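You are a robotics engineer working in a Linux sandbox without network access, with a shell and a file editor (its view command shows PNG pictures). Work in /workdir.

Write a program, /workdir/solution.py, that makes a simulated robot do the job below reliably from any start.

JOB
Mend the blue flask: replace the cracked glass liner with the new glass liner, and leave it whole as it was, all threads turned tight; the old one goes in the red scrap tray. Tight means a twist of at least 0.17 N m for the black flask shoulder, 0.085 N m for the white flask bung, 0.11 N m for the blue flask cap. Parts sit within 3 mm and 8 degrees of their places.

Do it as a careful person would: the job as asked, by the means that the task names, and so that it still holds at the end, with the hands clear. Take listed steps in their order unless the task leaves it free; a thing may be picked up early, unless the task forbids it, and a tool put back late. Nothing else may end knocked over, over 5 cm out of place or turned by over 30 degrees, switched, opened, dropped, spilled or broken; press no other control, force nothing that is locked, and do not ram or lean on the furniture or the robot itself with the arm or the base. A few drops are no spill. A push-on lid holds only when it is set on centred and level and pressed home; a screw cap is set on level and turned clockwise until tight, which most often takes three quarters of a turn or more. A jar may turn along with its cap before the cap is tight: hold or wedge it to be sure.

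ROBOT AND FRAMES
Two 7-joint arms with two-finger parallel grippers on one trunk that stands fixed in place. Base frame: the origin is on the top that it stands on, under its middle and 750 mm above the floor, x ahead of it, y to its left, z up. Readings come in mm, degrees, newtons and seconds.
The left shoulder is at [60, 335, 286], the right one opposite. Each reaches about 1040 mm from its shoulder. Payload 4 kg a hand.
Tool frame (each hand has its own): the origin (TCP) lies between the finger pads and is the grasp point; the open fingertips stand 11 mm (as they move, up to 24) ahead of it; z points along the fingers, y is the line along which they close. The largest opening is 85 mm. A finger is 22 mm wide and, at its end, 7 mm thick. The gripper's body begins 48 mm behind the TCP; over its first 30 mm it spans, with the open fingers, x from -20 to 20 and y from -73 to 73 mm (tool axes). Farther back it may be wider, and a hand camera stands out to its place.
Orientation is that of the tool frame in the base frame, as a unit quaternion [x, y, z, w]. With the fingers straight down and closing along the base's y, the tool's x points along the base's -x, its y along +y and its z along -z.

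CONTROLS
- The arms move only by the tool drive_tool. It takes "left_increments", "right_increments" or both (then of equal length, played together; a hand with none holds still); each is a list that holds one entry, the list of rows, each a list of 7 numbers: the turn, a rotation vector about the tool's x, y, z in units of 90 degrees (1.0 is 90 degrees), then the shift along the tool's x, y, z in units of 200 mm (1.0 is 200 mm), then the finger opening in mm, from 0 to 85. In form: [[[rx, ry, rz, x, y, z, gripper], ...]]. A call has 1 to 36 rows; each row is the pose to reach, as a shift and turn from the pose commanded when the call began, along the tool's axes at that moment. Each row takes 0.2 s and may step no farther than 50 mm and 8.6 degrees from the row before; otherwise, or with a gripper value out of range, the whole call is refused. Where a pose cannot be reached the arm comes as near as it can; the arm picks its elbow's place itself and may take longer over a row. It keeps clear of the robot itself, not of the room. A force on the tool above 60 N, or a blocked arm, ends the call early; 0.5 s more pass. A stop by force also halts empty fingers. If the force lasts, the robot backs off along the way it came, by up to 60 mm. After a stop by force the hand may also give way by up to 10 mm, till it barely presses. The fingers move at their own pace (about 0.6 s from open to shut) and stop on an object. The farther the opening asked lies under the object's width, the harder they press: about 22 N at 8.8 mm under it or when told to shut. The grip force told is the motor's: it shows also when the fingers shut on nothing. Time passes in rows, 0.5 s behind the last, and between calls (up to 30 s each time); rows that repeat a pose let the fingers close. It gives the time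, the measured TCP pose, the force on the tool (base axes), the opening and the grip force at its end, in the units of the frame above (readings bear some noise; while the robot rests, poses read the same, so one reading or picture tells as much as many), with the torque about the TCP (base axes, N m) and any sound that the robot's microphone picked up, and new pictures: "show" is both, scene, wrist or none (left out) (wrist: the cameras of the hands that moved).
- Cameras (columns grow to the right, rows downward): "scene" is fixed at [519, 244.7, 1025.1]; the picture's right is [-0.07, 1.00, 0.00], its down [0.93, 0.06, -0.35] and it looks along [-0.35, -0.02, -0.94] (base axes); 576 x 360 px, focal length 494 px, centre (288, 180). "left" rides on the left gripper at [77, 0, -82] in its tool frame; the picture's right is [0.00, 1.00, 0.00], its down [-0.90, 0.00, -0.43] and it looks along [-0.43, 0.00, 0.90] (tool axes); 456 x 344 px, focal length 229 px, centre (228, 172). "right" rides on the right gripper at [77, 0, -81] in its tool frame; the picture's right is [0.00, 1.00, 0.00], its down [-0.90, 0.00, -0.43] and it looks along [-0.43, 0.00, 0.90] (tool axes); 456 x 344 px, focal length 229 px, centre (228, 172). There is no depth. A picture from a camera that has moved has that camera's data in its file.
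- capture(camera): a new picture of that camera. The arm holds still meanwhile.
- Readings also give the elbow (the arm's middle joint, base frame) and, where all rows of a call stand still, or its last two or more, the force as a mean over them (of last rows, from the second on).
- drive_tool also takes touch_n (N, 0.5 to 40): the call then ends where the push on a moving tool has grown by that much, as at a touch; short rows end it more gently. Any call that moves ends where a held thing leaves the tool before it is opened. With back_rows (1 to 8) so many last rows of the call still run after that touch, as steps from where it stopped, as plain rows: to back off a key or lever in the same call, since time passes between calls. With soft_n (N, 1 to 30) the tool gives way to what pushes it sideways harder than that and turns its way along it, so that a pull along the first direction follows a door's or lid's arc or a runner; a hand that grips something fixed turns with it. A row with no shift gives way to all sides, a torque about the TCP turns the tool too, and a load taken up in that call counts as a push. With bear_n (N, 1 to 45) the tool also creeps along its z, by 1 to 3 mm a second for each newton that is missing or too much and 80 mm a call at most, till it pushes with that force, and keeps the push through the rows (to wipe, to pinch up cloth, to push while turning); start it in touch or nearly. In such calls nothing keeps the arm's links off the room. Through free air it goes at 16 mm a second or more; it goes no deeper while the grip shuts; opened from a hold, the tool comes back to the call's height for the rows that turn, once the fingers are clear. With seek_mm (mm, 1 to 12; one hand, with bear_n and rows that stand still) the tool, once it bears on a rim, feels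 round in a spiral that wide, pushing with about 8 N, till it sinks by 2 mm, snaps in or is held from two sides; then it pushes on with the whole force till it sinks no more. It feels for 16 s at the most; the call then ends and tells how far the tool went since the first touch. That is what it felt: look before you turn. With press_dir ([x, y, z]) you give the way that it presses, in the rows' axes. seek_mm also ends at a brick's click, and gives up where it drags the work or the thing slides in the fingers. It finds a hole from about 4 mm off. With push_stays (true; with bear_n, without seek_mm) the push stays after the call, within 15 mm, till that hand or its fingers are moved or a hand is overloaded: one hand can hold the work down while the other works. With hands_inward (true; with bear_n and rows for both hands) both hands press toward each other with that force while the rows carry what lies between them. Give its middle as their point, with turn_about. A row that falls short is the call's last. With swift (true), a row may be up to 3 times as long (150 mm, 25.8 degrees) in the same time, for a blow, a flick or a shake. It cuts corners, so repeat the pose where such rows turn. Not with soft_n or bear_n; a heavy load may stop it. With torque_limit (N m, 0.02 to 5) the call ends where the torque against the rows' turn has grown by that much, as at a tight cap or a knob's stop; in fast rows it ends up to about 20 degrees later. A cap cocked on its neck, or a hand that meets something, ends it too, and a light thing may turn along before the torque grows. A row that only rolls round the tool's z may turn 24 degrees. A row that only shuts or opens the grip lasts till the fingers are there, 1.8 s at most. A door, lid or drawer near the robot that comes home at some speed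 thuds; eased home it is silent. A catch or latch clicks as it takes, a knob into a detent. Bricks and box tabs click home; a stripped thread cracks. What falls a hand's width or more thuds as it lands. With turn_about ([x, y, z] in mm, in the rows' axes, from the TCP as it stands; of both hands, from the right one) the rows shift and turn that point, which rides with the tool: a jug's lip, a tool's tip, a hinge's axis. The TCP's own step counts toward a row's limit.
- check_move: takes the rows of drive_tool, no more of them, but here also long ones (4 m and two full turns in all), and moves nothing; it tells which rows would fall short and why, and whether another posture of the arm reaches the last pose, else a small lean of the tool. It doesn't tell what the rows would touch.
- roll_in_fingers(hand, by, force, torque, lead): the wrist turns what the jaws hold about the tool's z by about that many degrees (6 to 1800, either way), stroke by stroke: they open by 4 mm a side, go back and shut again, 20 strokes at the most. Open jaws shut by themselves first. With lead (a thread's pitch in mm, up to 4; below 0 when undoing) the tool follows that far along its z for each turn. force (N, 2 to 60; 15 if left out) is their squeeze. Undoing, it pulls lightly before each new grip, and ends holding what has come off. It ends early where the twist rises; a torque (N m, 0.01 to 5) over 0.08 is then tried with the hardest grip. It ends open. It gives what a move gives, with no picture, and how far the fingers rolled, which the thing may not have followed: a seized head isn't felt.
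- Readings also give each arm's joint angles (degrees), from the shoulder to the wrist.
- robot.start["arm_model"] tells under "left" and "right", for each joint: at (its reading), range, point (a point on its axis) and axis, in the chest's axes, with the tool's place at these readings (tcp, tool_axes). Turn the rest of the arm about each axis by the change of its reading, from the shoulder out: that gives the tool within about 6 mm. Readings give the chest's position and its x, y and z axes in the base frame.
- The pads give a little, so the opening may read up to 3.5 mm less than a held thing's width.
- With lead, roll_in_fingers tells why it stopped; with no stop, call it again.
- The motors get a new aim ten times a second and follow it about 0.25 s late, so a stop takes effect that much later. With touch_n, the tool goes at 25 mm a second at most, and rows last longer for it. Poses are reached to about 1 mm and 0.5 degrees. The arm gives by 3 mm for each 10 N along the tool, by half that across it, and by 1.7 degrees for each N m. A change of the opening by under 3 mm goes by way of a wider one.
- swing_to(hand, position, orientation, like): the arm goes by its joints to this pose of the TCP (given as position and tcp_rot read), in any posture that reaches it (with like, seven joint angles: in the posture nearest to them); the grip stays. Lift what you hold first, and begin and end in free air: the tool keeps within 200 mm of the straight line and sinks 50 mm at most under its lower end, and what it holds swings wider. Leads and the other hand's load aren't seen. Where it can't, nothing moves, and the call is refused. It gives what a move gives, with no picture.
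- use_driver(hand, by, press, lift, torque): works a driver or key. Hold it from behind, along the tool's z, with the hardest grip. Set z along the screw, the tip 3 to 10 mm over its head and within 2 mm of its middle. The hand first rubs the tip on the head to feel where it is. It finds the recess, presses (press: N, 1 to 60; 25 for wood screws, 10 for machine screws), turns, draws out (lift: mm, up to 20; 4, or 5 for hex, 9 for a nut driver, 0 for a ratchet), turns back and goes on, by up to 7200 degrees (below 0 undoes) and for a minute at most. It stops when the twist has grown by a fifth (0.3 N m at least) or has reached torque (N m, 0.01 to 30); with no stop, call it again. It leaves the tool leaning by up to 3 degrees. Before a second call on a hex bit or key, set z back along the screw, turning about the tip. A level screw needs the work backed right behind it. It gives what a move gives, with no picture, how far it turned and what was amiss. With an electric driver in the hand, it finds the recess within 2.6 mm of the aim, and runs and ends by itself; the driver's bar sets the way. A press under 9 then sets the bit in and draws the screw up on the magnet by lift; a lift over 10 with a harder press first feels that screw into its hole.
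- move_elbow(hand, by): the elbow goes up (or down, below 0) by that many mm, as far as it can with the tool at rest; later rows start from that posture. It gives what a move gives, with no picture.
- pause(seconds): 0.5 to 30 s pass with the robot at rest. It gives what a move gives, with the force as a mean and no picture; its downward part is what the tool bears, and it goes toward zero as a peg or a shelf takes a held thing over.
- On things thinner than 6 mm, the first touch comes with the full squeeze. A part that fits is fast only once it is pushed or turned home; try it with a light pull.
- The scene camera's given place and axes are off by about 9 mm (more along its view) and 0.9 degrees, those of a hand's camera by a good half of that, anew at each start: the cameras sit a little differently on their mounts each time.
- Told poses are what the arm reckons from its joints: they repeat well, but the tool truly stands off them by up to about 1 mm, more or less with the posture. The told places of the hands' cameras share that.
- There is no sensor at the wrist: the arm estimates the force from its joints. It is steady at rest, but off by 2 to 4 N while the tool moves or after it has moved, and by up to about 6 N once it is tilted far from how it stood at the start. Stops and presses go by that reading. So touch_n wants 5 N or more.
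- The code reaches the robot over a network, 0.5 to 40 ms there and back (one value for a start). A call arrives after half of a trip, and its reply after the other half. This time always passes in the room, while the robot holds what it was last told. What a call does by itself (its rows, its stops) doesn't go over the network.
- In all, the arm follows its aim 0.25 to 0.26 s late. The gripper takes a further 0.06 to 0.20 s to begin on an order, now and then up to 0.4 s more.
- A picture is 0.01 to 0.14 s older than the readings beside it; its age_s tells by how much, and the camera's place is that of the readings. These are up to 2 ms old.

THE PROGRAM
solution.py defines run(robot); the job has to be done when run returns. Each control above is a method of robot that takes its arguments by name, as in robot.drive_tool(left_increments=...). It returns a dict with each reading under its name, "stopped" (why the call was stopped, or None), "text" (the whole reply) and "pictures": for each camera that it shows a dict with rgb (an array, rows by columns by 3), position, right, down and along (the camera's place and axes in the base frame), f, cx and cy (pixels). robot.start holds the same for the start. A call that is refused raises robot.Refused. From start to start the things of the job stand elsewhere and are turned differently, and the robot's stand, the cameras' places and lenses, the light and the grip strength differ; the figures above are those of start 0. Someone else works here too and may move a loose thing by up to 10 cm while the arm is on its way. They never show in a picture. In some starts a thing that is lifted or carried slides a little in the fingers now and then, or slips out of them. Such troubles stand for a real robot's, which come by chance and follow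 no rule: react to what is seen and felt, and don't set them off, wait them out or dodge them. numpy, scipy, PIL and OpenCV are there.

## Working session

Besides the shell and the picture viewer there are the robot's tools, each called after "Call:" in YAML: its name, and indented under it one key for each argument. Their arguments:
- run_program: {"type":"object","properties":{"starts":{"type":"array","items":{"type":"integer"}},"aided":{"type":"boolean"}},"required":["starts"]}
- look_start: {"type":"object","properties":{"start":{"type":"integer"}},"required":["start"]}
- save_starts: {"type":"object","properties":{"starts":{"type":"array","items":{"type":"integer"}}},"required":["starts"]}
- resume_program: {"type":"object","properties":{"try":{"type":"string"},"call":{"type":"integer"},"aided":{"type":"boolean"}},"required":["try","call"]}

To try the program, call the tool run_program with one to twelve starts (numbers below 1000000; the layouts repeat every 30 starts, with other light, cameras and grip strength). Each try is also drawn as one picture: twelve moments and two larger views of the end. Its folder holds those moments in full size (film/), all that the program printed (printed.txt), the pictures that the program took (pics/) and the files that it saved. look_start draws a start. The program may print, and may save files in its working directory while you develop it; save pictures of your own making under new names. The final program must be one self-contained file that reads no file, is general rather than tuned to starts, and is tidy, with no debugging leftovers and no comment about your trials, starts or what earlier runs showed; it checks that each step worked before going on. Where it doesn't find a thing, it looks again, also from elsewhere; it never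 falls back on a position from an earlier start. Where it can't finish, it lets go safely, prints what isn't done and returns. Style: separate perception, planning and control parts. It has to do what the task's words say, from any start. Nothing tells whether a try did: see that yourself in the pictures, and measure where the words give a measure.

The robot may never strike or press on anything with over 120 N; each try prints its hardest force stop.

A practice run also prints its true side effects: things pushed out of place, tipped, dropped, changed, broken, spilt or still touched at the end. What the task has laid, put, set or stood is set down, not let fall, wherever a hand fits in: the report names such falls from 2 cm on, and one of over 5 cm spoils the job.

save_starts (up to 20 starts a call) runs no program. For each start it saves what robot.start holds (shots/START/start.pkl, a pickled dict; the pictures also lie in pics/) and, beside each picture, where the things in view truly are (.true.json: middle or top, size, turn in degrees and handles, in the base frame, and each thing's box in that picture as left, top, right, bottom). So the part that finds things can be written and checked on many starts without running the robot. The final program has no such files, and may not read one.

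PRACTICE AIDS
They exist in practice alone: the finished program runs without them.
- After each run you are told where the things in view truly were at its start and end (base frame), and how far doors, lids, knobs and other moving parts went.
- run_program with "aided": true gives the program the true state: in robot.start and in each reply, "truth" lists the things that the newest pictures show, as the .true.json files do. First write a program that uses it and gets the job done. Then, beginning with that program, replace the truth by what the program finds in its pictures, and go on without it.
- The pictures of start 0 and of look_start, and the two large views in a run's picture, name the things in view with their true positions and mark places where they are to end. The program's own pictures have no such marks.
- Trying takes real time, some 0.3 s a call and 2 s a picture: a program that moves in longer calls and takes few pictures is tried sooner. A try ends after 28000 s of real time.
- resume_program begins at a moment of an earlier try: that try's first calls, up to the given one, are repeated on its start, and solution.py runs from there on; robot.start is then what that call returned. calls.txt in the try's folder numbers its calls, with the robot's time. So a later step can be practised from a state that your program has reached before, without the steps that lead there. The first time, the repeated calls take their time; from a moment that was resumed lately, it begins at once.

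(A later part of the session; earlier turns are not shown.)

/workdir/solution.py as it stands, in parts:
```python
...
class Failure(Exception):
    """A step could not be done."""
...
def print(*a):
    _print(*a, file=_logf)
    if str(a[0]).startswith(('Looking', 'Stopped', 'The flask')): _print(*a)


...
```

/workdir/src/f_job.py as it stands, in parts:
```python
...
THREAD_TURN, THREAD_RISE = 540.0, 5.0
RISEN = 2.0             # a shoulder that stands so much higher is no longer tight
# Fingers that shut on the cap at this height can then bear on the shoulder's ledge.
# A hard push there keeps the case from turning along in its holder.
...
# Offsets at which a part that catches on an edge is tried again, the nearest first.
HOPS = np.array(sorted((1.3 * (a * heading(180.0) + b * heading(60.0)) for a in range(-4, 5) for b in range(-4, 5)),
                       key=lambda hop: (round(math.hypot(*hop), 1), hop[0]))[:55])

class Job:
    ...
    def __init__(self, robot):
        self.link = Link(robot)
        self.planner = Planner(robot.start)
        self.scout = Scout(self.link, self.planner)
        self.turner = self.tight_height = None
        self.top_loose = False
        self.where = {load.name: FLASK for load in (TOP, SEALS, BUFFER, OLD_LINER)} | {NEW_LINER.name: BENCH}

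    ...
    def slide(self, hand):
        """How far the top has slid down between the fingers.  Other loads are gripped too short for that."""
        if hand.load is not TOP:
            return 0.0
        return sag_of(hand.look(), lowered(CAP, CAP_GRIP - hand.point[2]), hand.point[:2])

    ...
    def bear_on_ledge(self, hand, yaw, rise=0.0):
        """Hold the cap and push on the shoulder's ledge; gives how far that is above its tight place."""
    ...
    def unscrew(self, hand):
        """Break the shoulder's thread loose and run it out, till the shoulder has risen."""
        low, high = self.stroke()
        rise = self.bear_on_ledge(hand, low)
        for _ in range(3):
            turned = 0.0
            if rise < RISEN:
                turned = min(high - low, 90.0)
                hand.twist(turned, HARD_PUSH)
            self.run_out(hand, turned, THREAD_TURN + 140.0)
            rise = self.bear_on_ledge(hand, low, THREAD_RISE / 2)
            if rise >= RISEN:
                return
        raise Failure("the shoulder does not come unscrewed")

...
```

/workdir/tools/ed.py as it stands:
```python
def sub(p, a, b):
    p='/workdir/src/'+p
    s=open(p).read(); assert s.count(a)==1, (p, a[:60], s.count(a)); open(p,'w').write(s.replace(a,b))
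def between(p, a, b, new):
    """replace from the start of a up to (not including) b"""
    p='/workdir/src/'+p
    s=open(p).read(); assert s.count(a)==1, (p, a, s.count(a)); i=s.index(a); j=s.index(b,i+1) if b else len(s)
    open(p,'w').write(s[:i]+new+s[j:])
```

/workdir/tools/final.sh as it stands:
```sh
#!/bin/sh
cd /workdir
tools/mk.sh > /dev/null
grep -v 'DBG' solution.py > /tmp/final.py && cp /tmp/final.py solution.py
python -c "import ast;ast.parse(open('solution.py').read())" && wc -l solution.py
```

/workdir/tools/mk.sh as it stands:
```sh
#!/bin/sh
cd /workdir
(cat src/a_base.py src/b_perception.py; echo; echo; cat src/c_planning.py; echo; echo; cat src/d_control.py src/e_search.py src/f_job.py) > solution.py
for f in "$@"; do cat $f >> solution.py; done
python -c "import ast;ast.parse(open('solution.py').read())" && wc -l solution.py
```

```bash
cd /workdir && cat > /tmp/e5.py <<'EOF'
from ed import *
sub('f_job.py','for a in range(-4, 5) for b in range(-4, 5)),','for a in range(-5, 6) for b in range(-5, 6)),')
sub('f_job.py','hop[0]))[:55])','hop[0]))[:85])')
sub('f_job.py','''"""How far the top has slid down between the fingers.  Other loads are gripped too short for that."""''','''"""How far the top has slid down between the fingers.  No other load can slide far and stay held."""''')
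EOF
PYTHONPATH=tools python /tmp/e5.py && cp -r src src_bak9 && tools/final.sh && awk 'length>120' solution.py; grep -n "DBG\|print(" solution.py; python - <<'E'
import ast,re,collections
src=open('/workdir/solution.py').read(); t=ast.parse(src)
names=collections.Counter(re.findall(r'[A-Za-z_]\w*',src))
for n in ast.walk(t):
    if isinstance(n,(ast.FunctionDef,ast.ClassDef)) and names[n.name]<2: print('unused',n.name)
    if isinstance(n,ast.Name) and isinstance(n.ctx,ast.Store) and names[n.id]<2: print('unused',n.id)
for f in ast.walk(t):
    if isinstance(f,ast.FunctionDef):
        st={n.id for n in ast.walk(f) if isinstance(n,ast.Name) and isinstance(n.ctx,ast.Store)}|{a.arg for a in f.args.args}
        ld={n.id for n in ast.walk(f) if isinstance(n,ast.Name) and isinstance(n.ctx,ast.Load)}
        if st-ld-{'_','self'}: print(f.name,st-ld-{'_','self'})
ns={}; exec(src,ns); print(ns['HOPS'][:7].round(1).tolist(), len(ns['HOPS']), (ns['HOPS']**2).sum(1).max()**.5)
E
diff -r src_bak8 src
```

```text
1864 solution.py
1316:                print(f"Looking again: {lost}.")
1862:            print(f"Stopped: {failure}. Not done: {'; '.join(name for name, _ in steps[done:])}.")
1864:    print("The flask is mended.")
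[[0.0, 0.0], [-1.3, 0.0], [-0.7, -1.1], [-0.6, 1.1], [0.6, -1.1], [0.7, 1.1], [1.3, -0.0]] 85 5.957348403442592
diff -r src_bak8/b_perception.py src/b_perception.py
219a220,224
> def sag_of(view, drum, xy):
>     """How much lower than expected a coloured part shows on an upright axis."""
>     return max(range(-4, 40, 2), key=lambda sag: len(edges(view, lowered(drum, sag), xy, 2.0)[0]))
> 
> 
diff -r src_bak8/c_planning.py src/c_planning.py
28c28
<     return min(HOIST, max(CRUISE, 200.0 + load.hang)) if load else CRUISE
---
>     return min(HOIST, max(CRUISE, 210.0 + load.hang)) if load else CRUISE
diff -r src_bak8/f_job.py src/f_job.py
16,17c16,17
< HOPS = np.array(sorted((1.3 * (a * heading(180.0) + b * heading(60.0)) for a in range(-4, 5) for b in range(-4, 5)),
<                        key=lambda hop: (round(math.hypot(*hop), 1), hop[0]))[:55])
---
> HOPS = np.array(sorted((1.3 * (a * heading(180.0) + b * heading(60.0)) for a in range(-5, 6) for b in range(-5, 6)),
>                        key=lambda hop: (round(math.hypot(*hop), 1), hop[0]))[:85])
177c177
<         if met is not None and met > z + 20.0:
---
>         if met is not None and met > z + 20.0 and met > z + 8.0 + self.slide(hand):
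262a263,268
>     def slide(self, hand):
>         """How far the top has slid down between the fingers.  No other load can slide far and stay held."""
>         if hand.load is not TOP:
>             return 0.0
>         return sag_of(hand.look(), lowered(CAP, CAP_GRIP - hand.point[2]), hand.point[:2])
> 
507c513
<             if not self.insert(hand, CASE.top + load.hang + 10.0, load.seat + load.hang, 12.0, HOPS):
---
>             if not self.insert(hand, CASE.top + load.hang + 22.0, load.seat + load.hang, 22.0, HOPS):
543a550,552
>             if self.slide(hand) > 8.0:
>                 self.park(hand)
>                 raise Lost(hand, TOP, "slid down between the fingers")
```

Call:
run_program:
  starts: [119,149,132,133,134,135,136,138,140,141,151,158]
  aided: false

```text
start 119: the program ran to its end; ended at 704 s after 320 calls; force stops 0; side effects: none; picture: runs/075_start119/film.png
truly, at the start (base frame, mm): new glass liner middle [232.0, -264.0, 75.0], turned 152.0 degrees; black flask shoulder middle [175.0, 0.0, 146.0], turned -90.0 degrees; blue flask cap middle [175.0, 0.0, 171.0], turned -90.0 degrees; scrap tray top [209.0, 212.0, 4.0], turned -87.0 degrees; flask leaflet middle [475.0, 27.0, 133.0], turned -83.0 degrees; red scrap tray middle [209.0, 212.0, 18.0], turned -87.0 degrees; blue flask case middle [175.0, 0.0, 69.0], turned -90.0 degrees
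truly, at the end (base frame, mm): new glass liner middle [175.0, 1.0, 91.0], turned -168.0 degrees; green buffer ring middle [175.0, 1.0, 143.0], turned -82.0 degrees; yellow centring ring middle [175.0, 0.0, 153.0], turned 3.0 degrees; orange lip seal middle [175.0, 1.0, 164.0], turned -18.0 degrees; black flask shoulder middle [175.0, 0.0, 146.0], turned 58.0 degrees; blue flask cap middle [175.0, 0.0, 171.0], turned 58.0 degrees; cracked glass liner middle [208.0, 215.0, 79.0], turned -43.0 degrees; label feeder middle [246.0, 530.0, 38.0], turned -90.0 degrees
The flask is mended.

start 149: the program ran to its end; ended at 716 s after 324 calls; force stops 0; side effects: none; picture: runs/075_start149/film.png
truly, at the start (base frame, mm): new glass liner middle [232.0, -264.0, 75.0], turned 152.0 degrees; black flask shoulder middle [175.0, 0.0, 146.0], turned -90.0 degrees; blue flask cap middle [175.0, 0.0, 171.0], turned -90.0 degrees; scrap tray top [209.0, 212.0, 4.0], turned -87.0 degrees; flask leaflet middle [475.0, 27.0, 133.0], turned -83.0 degrees; blue flask case middle [175.0, 0.0, 69.0], turned -90.0 degrees
truly, at the end (base frame, mm): new glass liner middle [176.0, 1.0, 91.0], turned -164.0 degrees; green buffer ring middle [176.0, 1.0, 143.0], turned -61.0 degrees; yellow centring ring middle [176.0, 1.0, 153.0], turned 3.0 degrees; orange lip seal middle [176.0, 1.0, 164.0], turned 1.0 degrees; black flask shoulder middle [176.0, 1.0, 146.0], turned 52.0 degrees; blue flask cap middle [176.0, 1.0, 171.0], turned 52.0 degrees; cracked glass liner middle [210.0, 211.0, 79.0], turned -53.0 degrees; address label middle [205.0, 530.0, 75.0], turned -90.0 degrees; label feeder middle [246.0, 530.0, 38.0], turned -90.0 degrees
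The flask is mended.

start 132: the program ran to its end; ended at 751 s after 349 calls; force stops 0; side effects: none; picture: runs/075_start132/film.png
truly, at the start (base frame, mm): new glass liner middle [183.0, -84.0, 75.0], turned -21.0 degrees; black flask shoulder middle [175.0, 50.0, 146.0], turned -90.0 degrees; blue flask cap middle [175.0, 50.0, 171.0], turned -90.0 degrees; scrap tray top [216.0, 249.0, 4.0], turned -87.0 degrees; mailer leaflet middle [539.0, 620.0, 133.0], turned -90.0 degrees; flask leaflet middle [473.0, 161.0, 133.0], turned -84.0 degrees; address label middle [206.0, 580.0, 75.0], turned -90.0 degrees; label feeder middle [246.0, 580.0, 38.0], turned -90.0 degrees; blue flask case middle [175.0, 50.0, 69.0], turned -90.0 degrees
truly, at the end (base frame, mm): new glass liner middle [176.0, 51.0, 91.0], turned -26.0 degrees; green buffer ring middle [176.0, 51.0, 143.0], turned -95.0 degrees; yellow centring ring middle [176.0, 51.0, 153.0], turned -2.0 degrees; orange lip seal middle [176.0, 51.0, 164.0], turned 0.0 degrees; black flask shoulder middle [176.0, 51.0, 146.0], turned 48.0 degrees; blue flask cap middle [176.0, 51.0, 171.0], turned 48.0 degrees; cracked glass liner middle [215.0, 250.0, 79.0], turned -33.0 degrees; scrap tray top [216.0, 249.0, 4.0], turned -87.0 degrees; address label middle [206.0, 580.0, 75.0], turned -90.0 degrees; label feeder middle [246.0, 580.0, 38.0], turned -90.0 degrees
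The flask is mended.

start 133: the program ran to its end; ended at 706 s after 331 calls; force stops 0; side effects: none; picture: runs/075_start133/film.png
truly, at the start (base frame, mm): new glass liner middle [273.0, -43.0, 75.0], turned -178.0 degrees; black flask shoulder middle [175.0, -50.0, 146.0], turned -90.0 degrees; blue flask cap middle [175.0, -50.0, 171.0], turned -90.0 degrees; scrap tray top [249.0, 138.0, 4.0], turned -115.0 degrees; flask leaflet middle [485.0, 18.0, 133.0], turned -95.0 degrees; red scrap tray middle [249.0, 138.0, 18.0], turned -115.0 degrees; blue flask case middle [175.0, -50.0, 69.0], turned -90.0 degrees
truly, at the end (base frame, mm): new glass liner middle [174.0, -50.0, 91.0], turned -136.0 degrees; green buffer ring middle [174.0, -50.0, 143.0], turned -106.0 degrees; black flask shoulder middle [174.0, -49.0, 146.0], turned 43.0 degrees; blue flask cap middle [174.0, -49.0, 171.0], turned 43.0 degrees; cracked glass liner middle [249.0, 138.0, 79.0], turned -38.0 degrees; scrap tray top [249.0, 138.0, 4.0], turned -115.0 degrees; address label middle [205.0, 480.0, 75.0], turned -90.0 degrees; label feeder middle [246.0, 480.0, 38.0], turned -90.0 degrees
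The flask is mended.

start 134: the program ran to its end; ended at 800 s after 371 calls; force stops 0; side effects: none; picture: runs/075_start134/film.png
truly, at the start (base frame, mm): new glass liner middle [98.0, -224.0, 75.0], turned 33.0 degrees; black flask shoulder middle [175.0, -100.0, 146.0], turned -90.0 degrees; blue flask cap middle [175.0, -100.0, 171.0], turned -90.0 degrees; scrap tray top [174.0, 122.0, 4.0], turned -125.0 degrees; flask leaflet middle [426.0, -77.0, 133.0], turned -94.0 degrees; blue flask case middle [175.0, -100.0, 69.0], turned -90.0 degrees
truly, at the end (base frame, mm): new glass liner middle [174.0, -101.0, 91.0], turned -122.0 degrees; black flask shoulder middle [174.0, -100.0, 146.0], turned 41.0 degrees; blue flask cap middle [174.0, -100.0, 171.0], turned 41.0 degrees; cracked glass liner middle [178.0, 123.0, 79.0], turned -30.0 degrees; scrap tray top [174.0, 122.0, 4.0], turned -125.0 degrees; address label middle [206.0, 430.0, 75.0], turned -90.0 degrees; label feeder middle [246.0, 430.0, 38.0], turned -90.0 degrees
Looking again: the buffer ring slipped out of the fingers.
The flask is mended.

start 135: the program ran to its end; ended at 720 s after 319 calls; force stops 0; side effects: none; picture: runs/075_start135/film.png
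truly, at the start (base frame, mm): new glass liner middle [259.0, -111.0, 75.0], turned 105.0 degrees; black flask shoulder middle [175.0, -100.0, 146.0], turned -90.0 degrees; blue flask cap middle [175.0, -100.0, 171.0], turned -90.0 degrees; scrap tray top [145.0, 129.0, 4.0], turned -94.0 degrees; flask leaflet middle [435.0, 21.0, 133.0], turned -82.0 degrees; blue flask case middle [175.0, -100.0, 69.0], turned -90.0 degrees
truly, at the end (base frame, mm): new glass liner middle [174.0, -101.0, 91.0], turned -161.0 degrees; green buffer ring middle [174.0, -101.0, 143.0], turned -131.0 degrees; yellow centring ring middle [174.0, -101.0, 153.0], turned -154.0 degrees; orange lip seal middle [174.0, -101.0, 164.0], turned -151.0 degrees; black flask shoulder middle [174.0, -100.0, 146.0], turned 60.0 degrees; blue flask cap middle [174.0, -100.0, 171.0], turned 60.0 degrees; cracked glass liner middle [146.0, 131.0, 79.0], turned -46.0 degrees; scrap tray top [145.0, 129.0, 4.0], turned -94.0 degrees; address label middle [206.0, 430.0, 75.0], turned -90.0 degrees; label feeder middle [246.0, 430.0, 38.0], turned -90.0 degrees
Stopped: the shoulder jams before it is as far down as it was. Not done: screw the shoulder tight; make sure that the cap is tight.

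start 136: the program ran to its end; ended at 876 s after 408 calls; force stops 0; side effects: none; picture: runs/075_start136/film.png
truly, at the start (base frame, mm): new glass liner middle [169.0, -334.0, 75.0], turned -55.0 degrees; black flask shoulder middle [175.0, -200.0, 146.0], turned -90.0 degrees; blue flask cap middle [175.0, -200.0, 171.0], turned -90.0 degrees; flask leaflet middle [458.0, -183.0, 133.0], turned -108.0 degrees
truly, at the end (base frame, mm): new glass liner middle [175.0, -200.0, 91.0], turned -160.0 degrees; green buffer ring middle [175.0, -200.0, 143.0], turned -96.0 degrees; yellow centring ring middle [175.0, -200.0, 153.0], turned 13.0 degrees; orange lip seal middle [175.0, -200.0, 164.0], turned 14.0 degrees; black flask shoulder middle [175.0, -200.0, 146.0], turned 59.0 degrees; blue flask cap middle [175.0, -200.0, 171.0], turned 59.0 degrees; cracked glass liner middle [179.0, 92.0, 79.0], turned -59.0 degrees; scrap tray top [178.0, 89.0, 4.0], turned -93.0 degrees; address label middle [206.0, 330.0, 75.0], turned -90.0 degrees
truly, parts that move: brown mailer right inner wall turns from 90 (shut) to 0 (open) degrees: 0 at the start, 0 to 0 on the way, 0 at the end; brown mailer right wall top turns from 90 (shut) to 0 (open) degrees: 0 at the start, 0 to 0 on the way, 0 at the end
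The flask is mended.

start 138: the program ran to its end; ended at 714 s after 356 calls; force stops 0; side effects: none; picture: runs/075_start138/film.png
truly, at the start (base frame, mm): new glass liner middle [60.0, 584.0, 75.0], turned 180.0 degrees; black flask shoulder middle [175.0, 650.0, 146.0], turned 90.0 degrees; blue flask cap middle [175.0, 650.0, 171.0], turned 90.0 degrees; scrap tray top [219.0, 431.0, 4.0], turned 96.0 degrees; brown mailer right front ear middle [329.0, -107.0, 2.0], turned to -0.0 degrees (shut 90.0, open 0.0); red scrap tray middle [219.0, 431.0, 18.0], turned 96.0 degrees; brown mailer right inner wall middle [233.0, -19.0, 2.0], turned to 0.0 degrees (shut 90.0, open 0.0); brown mailer right wall top middle [233.0, -57.0, 2.0], turned to 0.0 degrees (shut 90.0, open 0.0); address label middle [144.0, 120.0, 75.0], turned 90.0 degrees; blue flask case middle [175.0, 650.0, 69.0], turned 90.0 degrees; brown mailer right outer wall middle [233.0, -96.0, 2.0], turned to 0.0 degrees (shut 90.0, open 0.0)
truly, at the end (base frame, mm): new glass liner middle [174.0, 651.0, 91.0], turned 162.0 degrees; green buffer ring middle [174.0, 651.0, 143.0], turned 83.0 degrees; yellow centring ring middle [174.0, 651.0, 153.0], turned 175.0 degrees; orange lip seal middle [174.0, 651.0, 164.0], turned 173.0 degrees; black flask shoulder middle [174.0, 651.0, 146.0], turned -131.0 degrees; blue flask cap middle [174.0, 651.0, 171.0], turned -131.0 degrees; cracked glass liner middle [221.0, 433.0, 79.0], turned 83.0 degrees; scrap tray top [219.0, 431.0, 4.0], turned 96.0 degrees; blue flask case middle [174.0, 651.0, 69.0], turned 86.0 degrees; red stopper box middle [215.0, -570.0, 14.0], turned 174.0 degrees; yellow seal pack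 middle [85.0, -560.0, 9.0], turned -173.0 degrees
truly, parts that move: brown mailer right front ear turns from 90 (shut) to 0 (open) degrees: -0 at the start, -0 to -0 on the way, -0 at the end; brown mailer right inner wall turns from 90 (shut) to 0 (open) degrees: 0 at the start, 0 to 0 on the way, 0 at the end; brown mailer right wall top turns from 90 (shut) to 0 (open) degrees: 0 at the start, 0 to 0 on the way, 0 at the end; brown mailer right outer wall turns from 90 (shut) to 0 (open) degrees: 0 at the start, 0 to 0 on the way, 0 at the end; brown mailer left inner wall turns from 90 (shut) to 0 (open) degrees: 0 at the start, 0 to 0 on the way, 0 at the end; brown mailer left outer wall turns from 90 (shut) to 0 (open) degrees: 0 at the start, 0 to 0 on the way, 0 at the end; brown mailer left front ear turns from 90 (shut) to 0 (open) degrees: -0 at the start, -0 to -0 on the way, -0 at the end
Looking again: the buffer ring is not on the fingers.
The flask is mended.

start 140: the program ran to its end; ended at 854 s after 431 calls; force stops 0; side effects: none; picture: runs/075_start140/film.png
truly, at the start (base frame, mm): new glass liner middle [56.0, -545.0, 75.0], turned -104.0 degrees; black flask shoulder middle [175.0, -300.0, 146.0], turned -90.0 degrees; blue flask cap middle [175.0, -300.0, 171.0], turned -90.0 degrees; scrap tray top [174.0, -104.0, 4.0], turned -87.0 degrees; flask leaflet middle [451.0, -307.0, 133.0], turned -91.0 degrees
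truly, at the end (base frame, mm): new glass liner middle [175.0, -300.0, 91.0], turned -128.0 degrees; green buffer ring middle [175.0, -300.0, 143.0], turned -107.0 degrees; yellow centring ring middle [176.0, -300.0, 153.0], turned -22.0 degrees; orange lip seal middle [175.0, -300.0, 164.0], turned -24.0 degrees; black flask shoulder middle [175.0, -301.0, 146.0], turned 58.0 degrees; blue flask cap middle [175.0, -301.0, 171.0], turned 58.0 degrees; cracked glass liner middle [174.0, -101.0, 79.0], turned -141.0 degrees; scrap tray top [174.0, -104.0, 4.0], turned -87.0 degrees
truly, parts that move: brown mailer right inner wall turns from 90 (shut) to 0 (open) degrees: 0 at the start, 0 to 0 on the way, 0 at the end; brown mailer right wall top turns from 90 (shut) to 0 (open) degrees: 0 at the start, 0 to 0 on the way, 0 at the end; brown mailer right outer wall turns from 90 (shut) to 0 (open) degrees: 0 at the start, 0 to 0 on the way, 0 at the end; brown mailer right back ear turns from 90 (shut) to 0 (open) degrees: 0 at the start, 0 to 0 on the way, 0 at the end; brown mailer right lid wing turns from 90 (shut) to 0 (open) degrees: 0 at the start, 0 to 0 on the way, 0 at the end
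Looking again: the cracked liner slipped out of the fingers.
The flask is mended.

start 141: the program ran to its end; ended at 735 s after 344 calls; force stops 0; side effects: none; picture: runs/075_start141/film.png
truly, at the start (base frame, mm): new glass liner middle [293.0, -365.0, 75.0], turned -131.0 degrees; black flask shoulder middle [175.0, -200.0, 146.0], turned -90.0 degrees; blue flask cap middle [175.0, -200.0, 171.0], turned -90.0 degrees; scrap tray top [166.0, 108.0, 4.0], turned -92.0 degrees; flask leaflet middle [508.0, -164.0, 133.0], turned -87.0 degrees
truly, at the end (base frame, mm): new glass liner middle [175.0, -200.0, 91.0], turned -62.0 degrees; green buffer ring middle [175.0, -200.0, 143.0], turned -80.0 degrees; yellow centring ring middle [175.0, -200.0, 153.0], turned -13.0 degrees; orange lip seal middle [175.0, -200.0, 164.0], turned -15.0 degrees; black flask shoulder middle [175.0, -200.0, 146.0], turned 37.0 degrees; blue flask cap middle [175.0, -200.0, 171.0], turned 37.0 degrees; cracked glass liner middle [166.0, 114.0, 79.0], turned -51.0 degrees; scrap tray top [166.0, 108.0, 4.0], turned -92.0 degrees; address label middle [206.0, 330.0, 75.0], turned -90.0 degrees
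truly, parts that move: brown mailer right back ear turns from 90 (shut) to 0 (open) degrees: 0 at the start, 0 to 0 on the way, 0 at the end; brown mailer right inner wall turns from 90 (shut) to 0 (open) degrees: 0 at the start, 0 to 0 on the way, 0 at the end; brown mailer right wall top turns from 90 (shut) to 0 (open) degrees: 0 at the start, 0 to 0 on the way, 0 at the end
Looking again: the cracked liner slipped out of the fingers.
The flask is mended.

start 151: the program ran to its end; ended at 724 s after 329 calls; force stops 0; side effects: none; picture: runs/075_start151/film.png
truly, at the start (base frame, mm): new glass liner middle [76.0, -71.0, 75.0], turned -84.0 degrees; black flask shoulder middle [125.0, 50.0, 146.0], turned -90.0 degrees; blue flask cap middle [125.0, 50.0, 171.0], turned -90.0 degrees; scrap tray top [250.0, 355.0, 4.0], turned -124.0 degrees; flask leaflet middle [391.0, -32.0, 133.0], turned -97.0 degrees; mailer leaflet middle [488.0, 620.0, 133.0], turned -90.0 degrees; blue flask case middle [125.0, 50.0, 69.0], turned -90.0 degrees; red scrap tray middle [250.0, 355.0, 18.0], turned -124.0 degrees; address label middle [155.0, 580.0, 75.0], turned -90.0 degrees; label feeder middle [196.0, 580.0, 38.0], turned -90.0 degrees
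truly, at the end (base frame, mm): yellow centring ring middle [126.0, 50.0, 153.0], turned -6.0 degrees; orange lip seal middle [126.0, 49.0, 164.0], turned -7.0 degrees; black flask shoulder middle [126.0, 50.0, 146.0], turned -98.0 degrees; blue flask cap middle [126.0, 50.0, 171.0], turned -98.0 degrees; cracked glass liner middle [241.0, 349.0, 79.0], turned 3.0 degrees; scrap tray top [250.0, 355.0, 4.0], turned -124.0 degrees; address label middle [155.0, 580.0, 75.0], turned -90.0 degrees; label feeder middle [196.0, 580.0, 38.0], turned -90.0 degrees
truly, parts that move: brown mailer right inner wall turns from 90 (shut) to 0 (open) degrees: 0 at the start, 0 to 0 on the way, 0 at the end
The flask is mended.

start 158: the program ran to its end; ended at 856 s after 405 calls; force stops 0; side effects: none; picture: runs/075_start158/film.png
truly, at the start (base frame, mm): new glass liner middle [58.0, 685.0, 75.0], turned 60.0 degrees; black flask shoulder middle [175.0, 650.0, 146.0], turned 90.0 degrees; blue flask cap middle [175.0, 650.0, 171.0], turned 90.0 degrees; scrap tray top [270.0, 355.0, 4.0], turned 115.0 degrees; blue flask case middle [175.0, 650.0, 69.0], turned 90.0 degrees; brown mailer right front ear middle [329.0, -107.0, 2.0], turned to -0.0 degrees (shut 90.0, open 0.0); address label middle [145.0, 120.0, 75.0], turned 90.0 degrees; brown mailer right inner wall middle [233.0, -19.0, 2.0], turned to 0.0 degrees (shut 90.0, open 0.0); flask leaflet middle [-104.0, 533.0, 133.0], turned 89.0 degrees; brown mailer right wall top middle [233.0, -57.0, 2.0], turned to 0.0 degrees (shut 90.0, open 0.0); brown mailer right outer wall middle [233.0, -96.0, 2.0], turned to 0.0 degrees (shut 90.0, open 0.0)
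truly, at the end (base frame, mm): new glass liner middle [174.0, 651.0, 91.0], turned 73.0 degrees; green buffer ring middle [174.0, 651.0, 143.0], turned 103.0 degrees; yellow centring ring middle [174.0, 650.0, 153.0], turned -25.0 degrees; orange lip seal middle [174.0, 651.0, 164.0], turned -27.0 degrees; black flask shoulder middle [174.0, 651.0, 146.0], turned -152.0 degrees; blue flask cap middle [174.0, 651.0, 171.0], turned -152.0 degrees; cracked glass liner middle [263.0, 367.0, 79.0], turned 97.0 degrees; scrap tray top [270.0, 355.0, 4.0], turned 115.0 degrees; blue flask case middle [174.0, 651.0, 69.0], turned 73.0 degrees; red stopper box middle [215.0, -570.0, 14.0], turned 174.0 degrees; yellow seal pack middle [85.0, -560.0, 9.0], turned -173.0 degrees
truly, parts that move: brown mailer right front ear turns from 90 (shut) to 0 (open) degrees: -0 at the start, -0 to -0 on the way, -0 at the end; brown mailer right inner wall turns from 90 (shut) to 0 (open) degrees: 0 at the start, 0 to 0 on the way, 0 at the end; brown mailer right wall top turns from 90 (shut) to 0 (open) degrees: 0 at the start, 0 to 0 on the way, 0 at the end; brown mailer right outer wall turns from 90 (shut) to 0 (open) degrees: 0 at the start, 0 to 0 on the way, 0 at the end; brown mailer left inner wall turns from 90 (shut) to 0 (open) degrees: 0 at the start, 0 to 0 on the way, 0 at the end; brown mailer left outer wall turns from 90 (shut) to 0 (open) degrees: 0 at the start, 0 to 0 on the way, 0 at the end; brown mailer left front ear turns from 90 (shut) to 0 (open) degrees: -0 at the start, -0 to -0 on the way, -0 at the end
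The flask is mended.
```

```bash
cd /workdir; cp solution.py solution_075.py; for f in runs/07[34]_start*/log.txt runs/067_start*/log.txt; do echo $(echo $f | cut -c6-17) first $(grep "DBG ledge" $f | head -1 | cut -d' ' -f3) loose $(grep "DBG ledge" $f | sed -n 2p | cut -d' ' -f3) later $(grep "DBG ledge" $f | tail -n +3 | cut -d' ' -f3) final $(grep "DBG tighten" $f | tail -1 | awk '{printf "%.1f", $3}'); done; tail -n 32 runs/075_start135/calls.txt | tr '\n' ';'; ls runs/075_start135
```

```text
073_start112 first 165.8 loose 170.7 later 167.8 166.5 166.1 final 0.3
073_start113 first 163.3 loose 169.3 later 165.3 164.0 163.8 final 0.5
073_start120 first 165.9 loose 170.5 later final
073_start121 first 164.5 loose 170.2 later 167.1 166.2 165.7 final 1.2
073_start122 first 164.4 loose 170.0 later 167.3 166.1 165.7 final 1.3
073_start123 first 164.1 loose 168.6 later 167.0 165.5 165.3 final 1.2
073_start124 first 165.8 loose 170.0 later final
073_start125 first 165.0 loose 170.6 later final
073_start126 first 164.1 loose 170.2 later 167.2 166.4 165.8 final 1.7
073_start127 first 165.3 loose 170.1 later 166.7 164.9 165.4 final 0.1
073_start128 first 165.1 loose 168.5 later 166.0 165.9 165.6 final 0.5
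073_start129 first 165.4 loose 168.8 later 166.6 165.9 165.0 final -0.4
074_start114 first 166.5 loose 170.5 later 167.8 167.2 166.1 final -0.4
074_start115 first 164.2 loose 170.0 later 166.4 164.6 165.4 final 1.2
074_start116 first 165.4 loose 168.5 later 167.0 166.4 165.5 final 0.1
074_start117 first 165.3 loose 170.2 later 167.1 166.7 165.6 165.8 final 0.5
074_start118 first 165.2 loose 168.9 later 165.7 166.0 165.4 final 0.2
074_start119 first 164.9 loose 170.2 later final
074_start131 first 165.2 loose 169.8 later 166.9 164.4 164.9 final -0.3
074_start137 first 166.4 loose 171.1 later 167.2 166.4 165.3 final -1.1
074_start139 first 164.2 loose 170.2 later 167.4 165.8 165.7 final 1.5
074_start150 first 165.2 loose 169.5 later 166.5 165.7 164.9 final -0.3
074_start154 first 166.4 loose 170.4 later 166.9 166.5 165.5 final -0.9
074_start155 first 164.0 loose 169.8 later 167.0 165.9 165.1 final 1.1
067_start100 first 165.2 loose 170.2 later 167.1 165.7 164.9 final -0.3
067_start101 first 165.7 loose 170.5 later 167.3 165.8 165.3 final -0.4
067_start102 first 165.5 loose 170.0 later 167.2 166.5 165.8 final 0.3
067_start103 first 165.6 loose 168.9 later 166.7 166.3 165.5 final -0.1
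067_start104 first 165.3 loose 170.3 later 167.2 165.8 163.8 final -1.5
067_start105 first 165.9 loose 170.5 later 167.7 166.2 166.1 final 0.2
067_start106 first 164.1 loose 169.8 later 165.9 163.3 165.3 final 1.2
067_start107 first 165.7 loose 170.2 later final
067_start108 first 165.2 loose 169.3 later 165.6 165.7 163.8 final -1.4
067_start109 first 164.0 loose 169.8 later 167.0 164.7 165.1 final 1.1
067_start110 first 165.7 loose 170.1 later 167.2 166.2 165.9 165.4 final -0.3
067_start111 first 164.3 loose 169.9 later 166.8 165.5 165.3 final 1.0
288 657.4 s drive_tool;289 659.0 s drive_tool;290 662.6 s drive_tool;291 664.1 s drive_tool;292 666.5 s drive_tool;293 667.4 s drive_tool;294 669.7 s move_elbow;295 671.3 s drive_tool;296 674.9 s drive_tool;297 676.5 s drive_tool;298 678.9 s drive_tool;299 679.8 s drive_tool;300 681.4 s drive_tool;301 683.3 s drive_tool;302 687.0 s drive_tool;303 688.9 s drive_tool;304 690.0 s drive_tool;305 692.5 s drive_tool;306 693.4 s drive_tool;307 695.5 s move_elbow;308 697.2 s drive_tool;309 699.1 s drive_tool;310 701.6 s drive_tool;311 702.5 s drive_tool;312 704.0 s drive_tool;313 705.0 s drive_tool;314 706.6 s drive_tool;315 708.5 s drive_tool;316 709.3 s drive_tool;317 710.2 s drive_tool;318 717.8 s drive_tool;319 720.1 s move_elbow;calls.txt
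film
film.png
pics
printed.txt
solution.py
```

View /workdir/runs/075_start135/film.png

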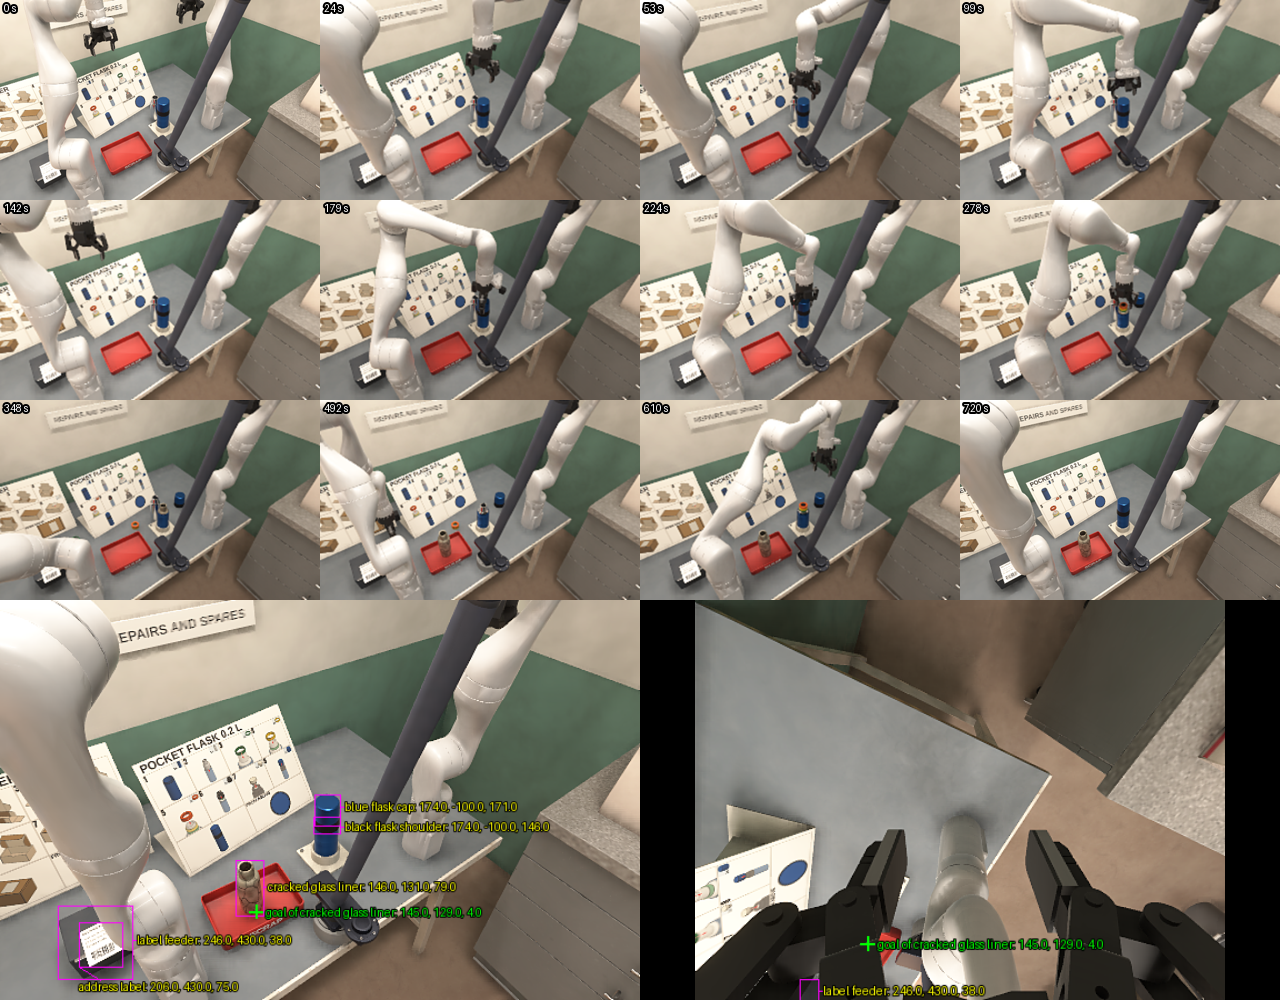

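```bash
cd /workdir && cat > /tmp/e6.py <<'EOF'
from ed import *
sub('f_job.py','''RISEN = 2.0             # a shoulder that stands so much higher is no longer tight
''','''RISEN = 2.0             # an unscrewed shoulder stands at least so much higher
JAMMED = 3.0            # a shoulder that stops so much higher has not run down its thread
''')
sub('f_job.py','''                if rise >= RISEN:
                    raise Failure("the shoulder jams''','''                if rise >= JAMMED:
                    raise Failure("the shoulder jams''')
EOF
PYTHONPATH=tools python /tmp/e6.py && cp -r src src_bak10 && tools/final.sh && diff solution_075.py solution.py; python -c "
ns={}; exec(open('/workdir/solution.py').read(),ns); print(ns['JAMMED'])"
```

```text
1865 solution.py
1274c1274,1275
< RISEN = 2.0             # a shoulder that stands so much higher is no longer tight
---
> RISEN = 2.0             # an unscrewed shoulder stands at least so much higher
> JAMMED = 3.0            # a shoulder that stops so much higher has not run down its thread
1831c1832
<                 if rise >= RISEN:
---
>                 if rise >= JAMMED:
3.0
```

Call:
run_program:
  starts: [165,152,153,156,157,159,160,142,143,167]
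  aided: false

```text
start 165: the program ran to its end; ended at 715 s after 324 calls; force stops 0; side effects: none; picture: runs/076_start165/film.png
truly, at the start (base frame, mm): new glass liner middle [259.0, -111.0, 75.0], turned 105.0 degrees; black flask shoulder middle [175.0, -100.0, 146.0], turned -90.0 degrees; blue flask cap middle [175.0, -100.0, 171.0], turned -90.0 degrees; scrap tray top [145.0, 129.0, 4.0], turned -94.0 degrees; flask leaflet middle [435.0, 21.0, 133.0], turned -82.0 degrees; blue flask case middle [175.0, -100.0, 69.0], turned -90.0 degrees
truly, at the end (base frame, mm): new glass liner middle [175.0, -100.0, 91.0], turned -176.0 degrees; green buffer ring middle [175.0, -100.0, 143.0], turned -116.0 degrees; yellow centring ring middle [175.0, -100.0, 153.0], turned -59.0 degrees; orange lip seal middle [175.0, -100.0, 164.0], turned -56.0 degrees; black flask shoulder middle [175.0, -100.0, 146.0], turned 18.0 degrees; blue flask cap middle [175.0, -100.0, 171.0], turned 18.0 degrees; cracked glass liner middle [145.0, 129.0, 79.0], turned -110.0 degrees; scrap tray top [145.0, 129.0, 4.0], turned -94.0 degrees; address label middle [205.0, 430.0, 75.0], turned -90.0 degrees; label feeder middle [246.0, 430.0, 38.0], turned -90.0 degrees
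Stopped: the shoulder jams before it is as far down as it was. Not done: screw the shoulder tight; make sure that the cap is tight.

start 152: the program ran to its end; ended at 675 s after 321 calls; force stops 0; side effects: none; picture: runs/076_start152/film.png
truly, at the start (base frame, mm): new glass liner middle [298.0, -289.0, 75.0], turned -81.0 degrees; black flask shoulder middle [175.0, -100.0, 146.0], turned -90.0 degrees; blue flask cap middle [175.0, -100.0, 171.0], turned -90.0 degrees; scrap tray top [119.0, 154.0, 4.0], turned -95.0 degrees; flask leaflet middle [468.0, -111.0, 133.0], turned -92.0 degrees; blue flask case middle [175.0, -100.0, 69.0], turned -90.0 degrees
truly, at the end (base frame, mm): new glass liner middle [175.0, -100.0, 91.0], turned 82.0 degrees; black flask shoulder middle [175.0, -100.0, 146.0], turned 43.0 degrees; blue flask cap middle [175.0, -100.0, 171.0], turned 43.0 degrees; cracked glass liner middle [119.0, 156.0, 79.0], turned -124.0 degrees; scrap tray top [119.0, 154.0, 4.0], turned -95.0 degrees; address label middle [206.0, 430.0, 75.0], turned -90.0 degrees; label feeder middle [246.0, 430.0, 38.0], turned -90.0 degrees
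truly, parts that move: brown mailer right inner wall turns from 90 (shut) to 0 (open) degrees: 0 at the start, 0 to 0 on the way, 0 at the end
The flask is mended.

start 153: the program ran to its end; ended at 697 s after 323 calls; force stops 0; side effects: none; picture: runs/076_start153/film.png
truly, at the start (base frame, mm): new glass liner middle [282.0, -441.0, 75.0], turned -116.0 degrees; black flask shoulder middle [175.0, -200.0, 146.0], turned -90.0 degrees; blue flask cap middle [175.0, -200.0, 171.0], turned -90.0 degrees; scrap tray top [225.0, 83.0, 4.0], turned -127.0 degrees; flask leaflet middle [477.0, -283.0, 133.0], turned -92.0 degrees; red scrap tray middle [225.0, 83.0, 18.0], turned -127.0 degrees
truly, at the end (base frame, mm): new glass liner middle [176.0, -199.0, 91.0], turned -129.0 degrees; green buffer ring middle [176.0, -199.0, 143.0], turned -70.0 degrees; yellow centring ring middle [176.0, -199.0, 153.0], turned 7.0 degrees; orange lip seal middle [176.0, -199.0, 164.0], turned 7.0 degrees; black flask shoulder middle [176.0, -200.0, 146.0], turned 38.0 degrees; blue flask cap middle [176.0, -200.0, 171.0], turned 38.0 degrees; cracked glass liner middle [224.0, 83.0, 79.0], turned -1.0 degrees
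truly, parts that move: brown mailer right inner wall turns from 90 (shut) to 0 (open) degrees: 0 at the start, 0 to 0 on the way, 0 at the end
The flask is mended.

start 156: the program ran to its end; ended at 678 s after 318 calls; force stops 0; side effects: none; picture: runs/076_start156/film.png
truly, at the start (base frame, mm): new glass liner middle [60.0, -207.0, 75.0], turned 74.0 degrees; black flask shoulder middle [125.0, 50.0, 146.0], turned -90.0 degrees; blue flask cap middle [125.0, 50.0, 171.0], turned -90.0 degrees; scrap tray top [239.0, 333.0, 4.0], turned -98.0 degrees; flask leaflet middle [471.0, 49.0, 133.0], turned -91.0 degrees; blue flask case middle [125.0, 50.0, 69.0], turned -90.0 degrees; mailer leaflet middle [489.0, 620.0, 133.0], turned -90.0 degrees; red scrap tray middle [239.0, 333.0, 18.0], turned -98.0 degrees; address label middle [156.0, 580.0, 75.0], turned -90.0 degrees
truly, at the end (base frame, mm): new glass liner middle [126.0, 50.0, 91.0], turned -54.0 degrees; green buffer ring middle [126.0, 50.0, 143.0], turned -93.0 degrees; yellow centring ring middle [126.0, 50.0, 153.0], turned 10.0 degrees; orange lip seal middle [126.0, 50.0, 164.0], turned 11.0 degrees; black flask shoulder middle [126.0, 50.0, 146.0], turned 34.0 degrees; blue flask cap middle [126.0, 50.0, 171.0], turned 34.0 degrees; cracked glass liner middle [239.0, 337.0, 79.0], turned -3.0 degrees; scrap tray top [239.0, 333.0, 4.0], turned -98.0 degrees; address label middle [156.0, 580.0, 75.0], turned -90.0 degrees; label feeder middle [196.0, 580.0, 38.0], turned -90.0 degrees
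truly, parts that move: brown mailer right inner wall turns from 90 (shut) to 0 (open) degrees: 0 at the start, 0 to 0 on the way, 0 at the end
The flask is mended.

start 157: the program ran to its end; ended at 805 s after 386 calls; force stops 0; side effects: none; picture: runs/076_start157/film.png
truly, at the start (base frame, mm): new glass liner middle [313.0, -210.0, 75.0], turned 177.0 degrees; black flask shoulder middle [175.0, -100.0, 146.0], turned -90.0 degrees; blue flask cap middle [175.0, -100.0, 171.0], turned -90.0 degrees; scrap tray top [233.0, 151.0, 4.0], turned -62.0 degrees; flask leaflet middle [513.0, 6.0, 133.0], turned -92.0 degrees; blue flask case middle [175.0, -100.0, 69.0], turned -90.0 degrees
truly, at the end (base frame, mm): new glass liner middle [175.0, -99.0, 91.0], turned -149.0 degrees; black flask shoulder middle [174.0, -99.0, 146.0], turned 57.0 degrees; blue flask cap middle [174.0, -99.0, 171.0], turned 57.0 degrees; cracked glass liner middle [237.0, 152.0, 79.0], turned 19.0 degrees; scrap tray top [233.0, 151.0, 4.0], turned -62.0 degrees; address label middle [205.0, 430.0, 75.0], turned -90.0 degrees; label feeder middle [246.0, 430.0, 38.0], turned -90.0 degrees
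The flask is mended.

start 159: the program ran to its end; ended at 736 s after 348 calls; force stops 0; side effects: none; picture: runs/076_start159/film.png
truly, at the start (base frame, mm): new glass liner middle [113.0, 182.0, 75.0], turned 68.0 degrees; black flask shoulder middle [175.0, -50.0, 146.0], turned 90.0 degrees; blue flask cap middle [175.0, -50.0, 171.0], turned 90.0 degrees; scrap tray top [256.0, -294.0, 4.0], turned 93.0 degrees; red scrap tray middle [256.0, -294.0, 18.0], turned 93.0 degrees; blue flask case middle [175.0, -50.0, 69.0], turned 90.0 degrees
truly, at the end (base frame, mm): yellow centring ring middle [173.0, -50.0, 153.0], turned -177.0 degrees; orange lip seal middle [174.0, -50.0, 164.0], turned -170.0 degrees; black flask shoulder middle [174.0, -49.0, 146.0], turned -130.0 degrees; blue flask cap middle [174.0, -49.0, 171.0], turned -130.0 degrees; cracked glass liner middle [257.0, -291.0, 79.0], turned 144.0 degrees; scrap tray top [256.0, -294.0, 4.0], turned 93.0 degrees; address label middle [144.0, -580.0, 75.0], turned 90.0 degrees; label feeder middle [104.0, -580.0, 38.0], turned 90.0 degrees
The flask is mended.

start 160: the program ran to its end; ended at 719 s after 336 calls; force stops 0; side effects: none; picture: runs/076_start160/film.png
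truly, at the start (base frame, mm): new glass liner middle [280.0, -276.0, 75.0], turned -118.0 degrees; black flask shoulder middle [175.0, -100.0, 146.0], turned -90.0 degrees; blue flask cap middle [175.0, -100.0, 171.0], turned -90.0 degrees; scrap tray top [273.0, 212.0, 4.0], turned -93.0 degrees; flask leaflet middle [500.0, -170.0, 133.0], turned -90.0 degrees
truly, at the end (base frame, mm): yellow centring ring middle [174.0, -100.0, 153.0], turned -57.0 degrees; orange lip seal middle [174.0, -100.0, 164.0], turned -55.0 degrees; black flask shoulder middle [175.0, -100.0, 146.0], turned 44.0 degrees; blue flask cap middle [175.0, -100.0, 171.0], turned 44.0 degrees; label feeder middle [246.0, 430.0, 38.0], turned -90.0 degrees
The flask is mended.

start 142: the program ran to its end; ended at 730 s after 350 calls; force stops 0; side effects: none; picture: runs/076_start142/film.png
truly, at the start (base frame, mm): new glass liner middle [223.0, -239.0, 75.0], turned -40.0 degrees; black flask shoulder middle [175.0, -100.0, 146.0], turned -90.0 degrees; blue flask cap middle [175.0, -100.0, 171.0], turned -90.0 degrees; scrap tray top [215.0, 142.0, 4.0], turned -63.0 degrees; flask leaflet middle [481.0, -115.0, 133.0], turned -81.0 degrees; blue flask case middle [175.0, -100.0, 69.0], turned -90.0 degrees
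truly, at the end (base frame, mm): new glass liner middle [175.0, -99.0, 91.0], turned -42.0 degrees; green buffer ring middle [175.0, -99.0, 143.0], turned -8.0 degrees; black flask shoulder middle [175.0, -99.0, 146.0], turned 58.0 degrees; blue flask cap middle [175.0, -99.0, 171.0], turned 58.0 degrees; cracked glass liner middle [218.0, 140.0, 79.0], turned -140.0 degrees; scrap tray top [215.0, 142.0, 4.0], turned -63.0 degrees; address label middle [205.0, 430.0, 75.0], turned -90.0 degrees; label feeder middle [246.0, 430.0, 38.0], turned -90.0 degrees
The flask is mended.

start 143: the program ran to its end; ended at 697 s after 330 calls; force stops 0; side effects: none; picture: runs/076_start143/film.png
truly, at the start (base frame, mm): new glass liner middle [298.0, -244.0, 75.0], turned -154.0 degrees; black flask shoulder middle [175.0, -200.0, 146.0], turned -90.0 degrees; blue flask cap middle [175.0, -200.0, 171.0], turned -90.0 degrees; scrap tray top [171.0, 117.0, 4.0], turned -117.0 degrees; flask leaflet middle [511.0, -174.0, 133.0], turned -92.0 degrees
truly, at the end (base frame, mm): new glass liner middle [176.0, -200.0, 91.0], turned -180.0 degrees; green buffer ring middle [176.0, -200.0, 143.0], turned -89.0 degrees; yellow centring ring middle [176.0, -200.0, 153.0], turned -5.0 degrees; orange lip seal middle [176.0, -200.0, 164.0], turned -3.0 degrees; black flask shoulder middle [176.0, -200.0, 146.0], turned 37.0 degrees; blue flask cap middle [176.0, -200.0, 171.0], turned 37.0 degrees; cracked glass liner middle [173.0, 125.0, 79.0], turned -63.0 degrees; scrap tray top [171.0, 117.0, 4.0], turned -117.0 degrees; address label middle [205.0, 330.0, 75.0], turned -90.0 degrees
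truly, parts that move: brown mailer right inner wall turns from 90 (shut) to 0 (open) degrees: 0 at the start, 0 to 0 on the way, 0 at the end
The flask is mended.

start 167: the program ran to its end; ended at 915 s after 469 calls; force stops 0; side effects: none; picture: runs/076_start167/film.png
truly, at the start (base frame, mm): new glass liner middle [308.0, 428.0, 75.0], turned -46.0 degrees; black flask shoulder middle [175.0, 350.0, 146.0], turned 90.0 degrees; blue flask cap middle [175.0, 350.0, 171.0], turned 90.0 degrees; scrap tray top [228.0, 129.0, 4.0], turned 59.0 degrees; red scrap tray middle [228.0, 129.0, 18.0], turned 59.0 degrees; blue flask case middle [175.0, 350.0, 69.0], turned 90.0 degrees
truly, at the end (base frame, mm): new glass liner middle [174.0, 350.0, 91.0], turned -151.0 degrees; yellow centring ring middle [174.0, 350.0, 153.0], turned 177.0 degrees; orange lip seal middle [174.0, 350.0, 164.0], turned 179.0 degrees; black flask shoulder middle [174.0, 351.0, 146.0], turned -60.0 degrees; blue flask cap middle [174.0, 351.0, 171.0], turned -60.0 degrees; cracked glass liner middle [226.0, 130.0, 79.0], turned 77.0 degrees; scrap tray top [228.0, 129.0, 4.0], turned 59.0 degrees
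truly, parts that move: brown mailer right outer wall turns from 90 (shut) to 0 (open) degrees: 0 at the start, 0 to 0 on the way, 0 at the end; brown mailer right front ear turns from 90 (shut) to 0 (open) degrees: -0 at the start, -0 to -0 on the way, -0 at the end; brown mailer right wall top turns from 90 (shut) to 0 (open) degrees: 0 at the start, 0 to 0 on the way, 0 at the end; brown mailer right inner wall turns from 90 (shut) to 0 (open) degrees: 0 at the start, 0 to 0 on the way, 0 at the end; brown mailer front wall turns from 90 (shut) to 0 (open) degrees: 0 at the start, 0 to 0 on the way, 0 at the end; brown mailer right back ear turns from 90 (shut) to 0 (open) degrees: 0 at the start, 0 to 0 on the way, 0 at the end; brown mailer right lid wing turns from 90 (shut) to 0 (open) degrees: 0 at the start, 0 to 0 on the way, 0 at the end; brown mailer back wall turns from 90 (shut) to 0 (open) degrees: -0 at the start, -0 to -0 on the way, -0 at the end
The flask is mended.
```

```bash
cd /workdir && cp solution.py solution_076.py && cat > /tmp/e7.py <<'EOF'
from ed import *
sub('f_job.py','''JAMMED = 3.0            # a shoulder that stops so much higher has not run down its thread
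''','')
sub('f_job.py','''                if rise >= JAMMED:
                    raise Failure("the shoulder jams before it is as far down as it was")''','''                # Heights compare best in the posture in which the unscrewed shoulder was felt.
                if rise >= RISEN and self.bear_on_ledge(hand, low) > self.loose_rise - RISEN:
                    raise Failure("the shoulder jams before it has run down its thread")''')
sub('f_job.py','self.turner = self.tight_height = None','self.turner = self.tight_height = self.loose_rise = None')
sub('f_job.py','''            if rise >= RISEN:
                return
''','''            if rise >= RISEN:
                self.loose_rise = rise
                return
''')
EOF
PYTHONPATH=tools python /tmp/e7.py && diff -r src_bak10 src; tools/mk.sh tools/log.py
```

```text
diff -r src_bak10/f_job.py src/f_job.py
9d8
< JAMMED = 3.0            # a shoulder that stops so much higher has not run down its thread
28c27
<         self.turner = self.tight_height = None
---
>         self.turner = self.tight_height = self.loose_rise = None
321a321
>                 self.loose_rise = rise
576,577c576,578
<                 if rise >= JAMMED:
<                     raise Failure("the shoulder jams before it is as far down as it was")
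---
>                 # Heights compare best in the posture in which the unscrewed shoulder was felt.
>                 if rise >= RISEN and self.bear_on_ledge(hand, low) > self.loose_rise - RISEN:
>                     raise Failure("the shoulder jams before it has run down its thread")
1927 solution.py
```

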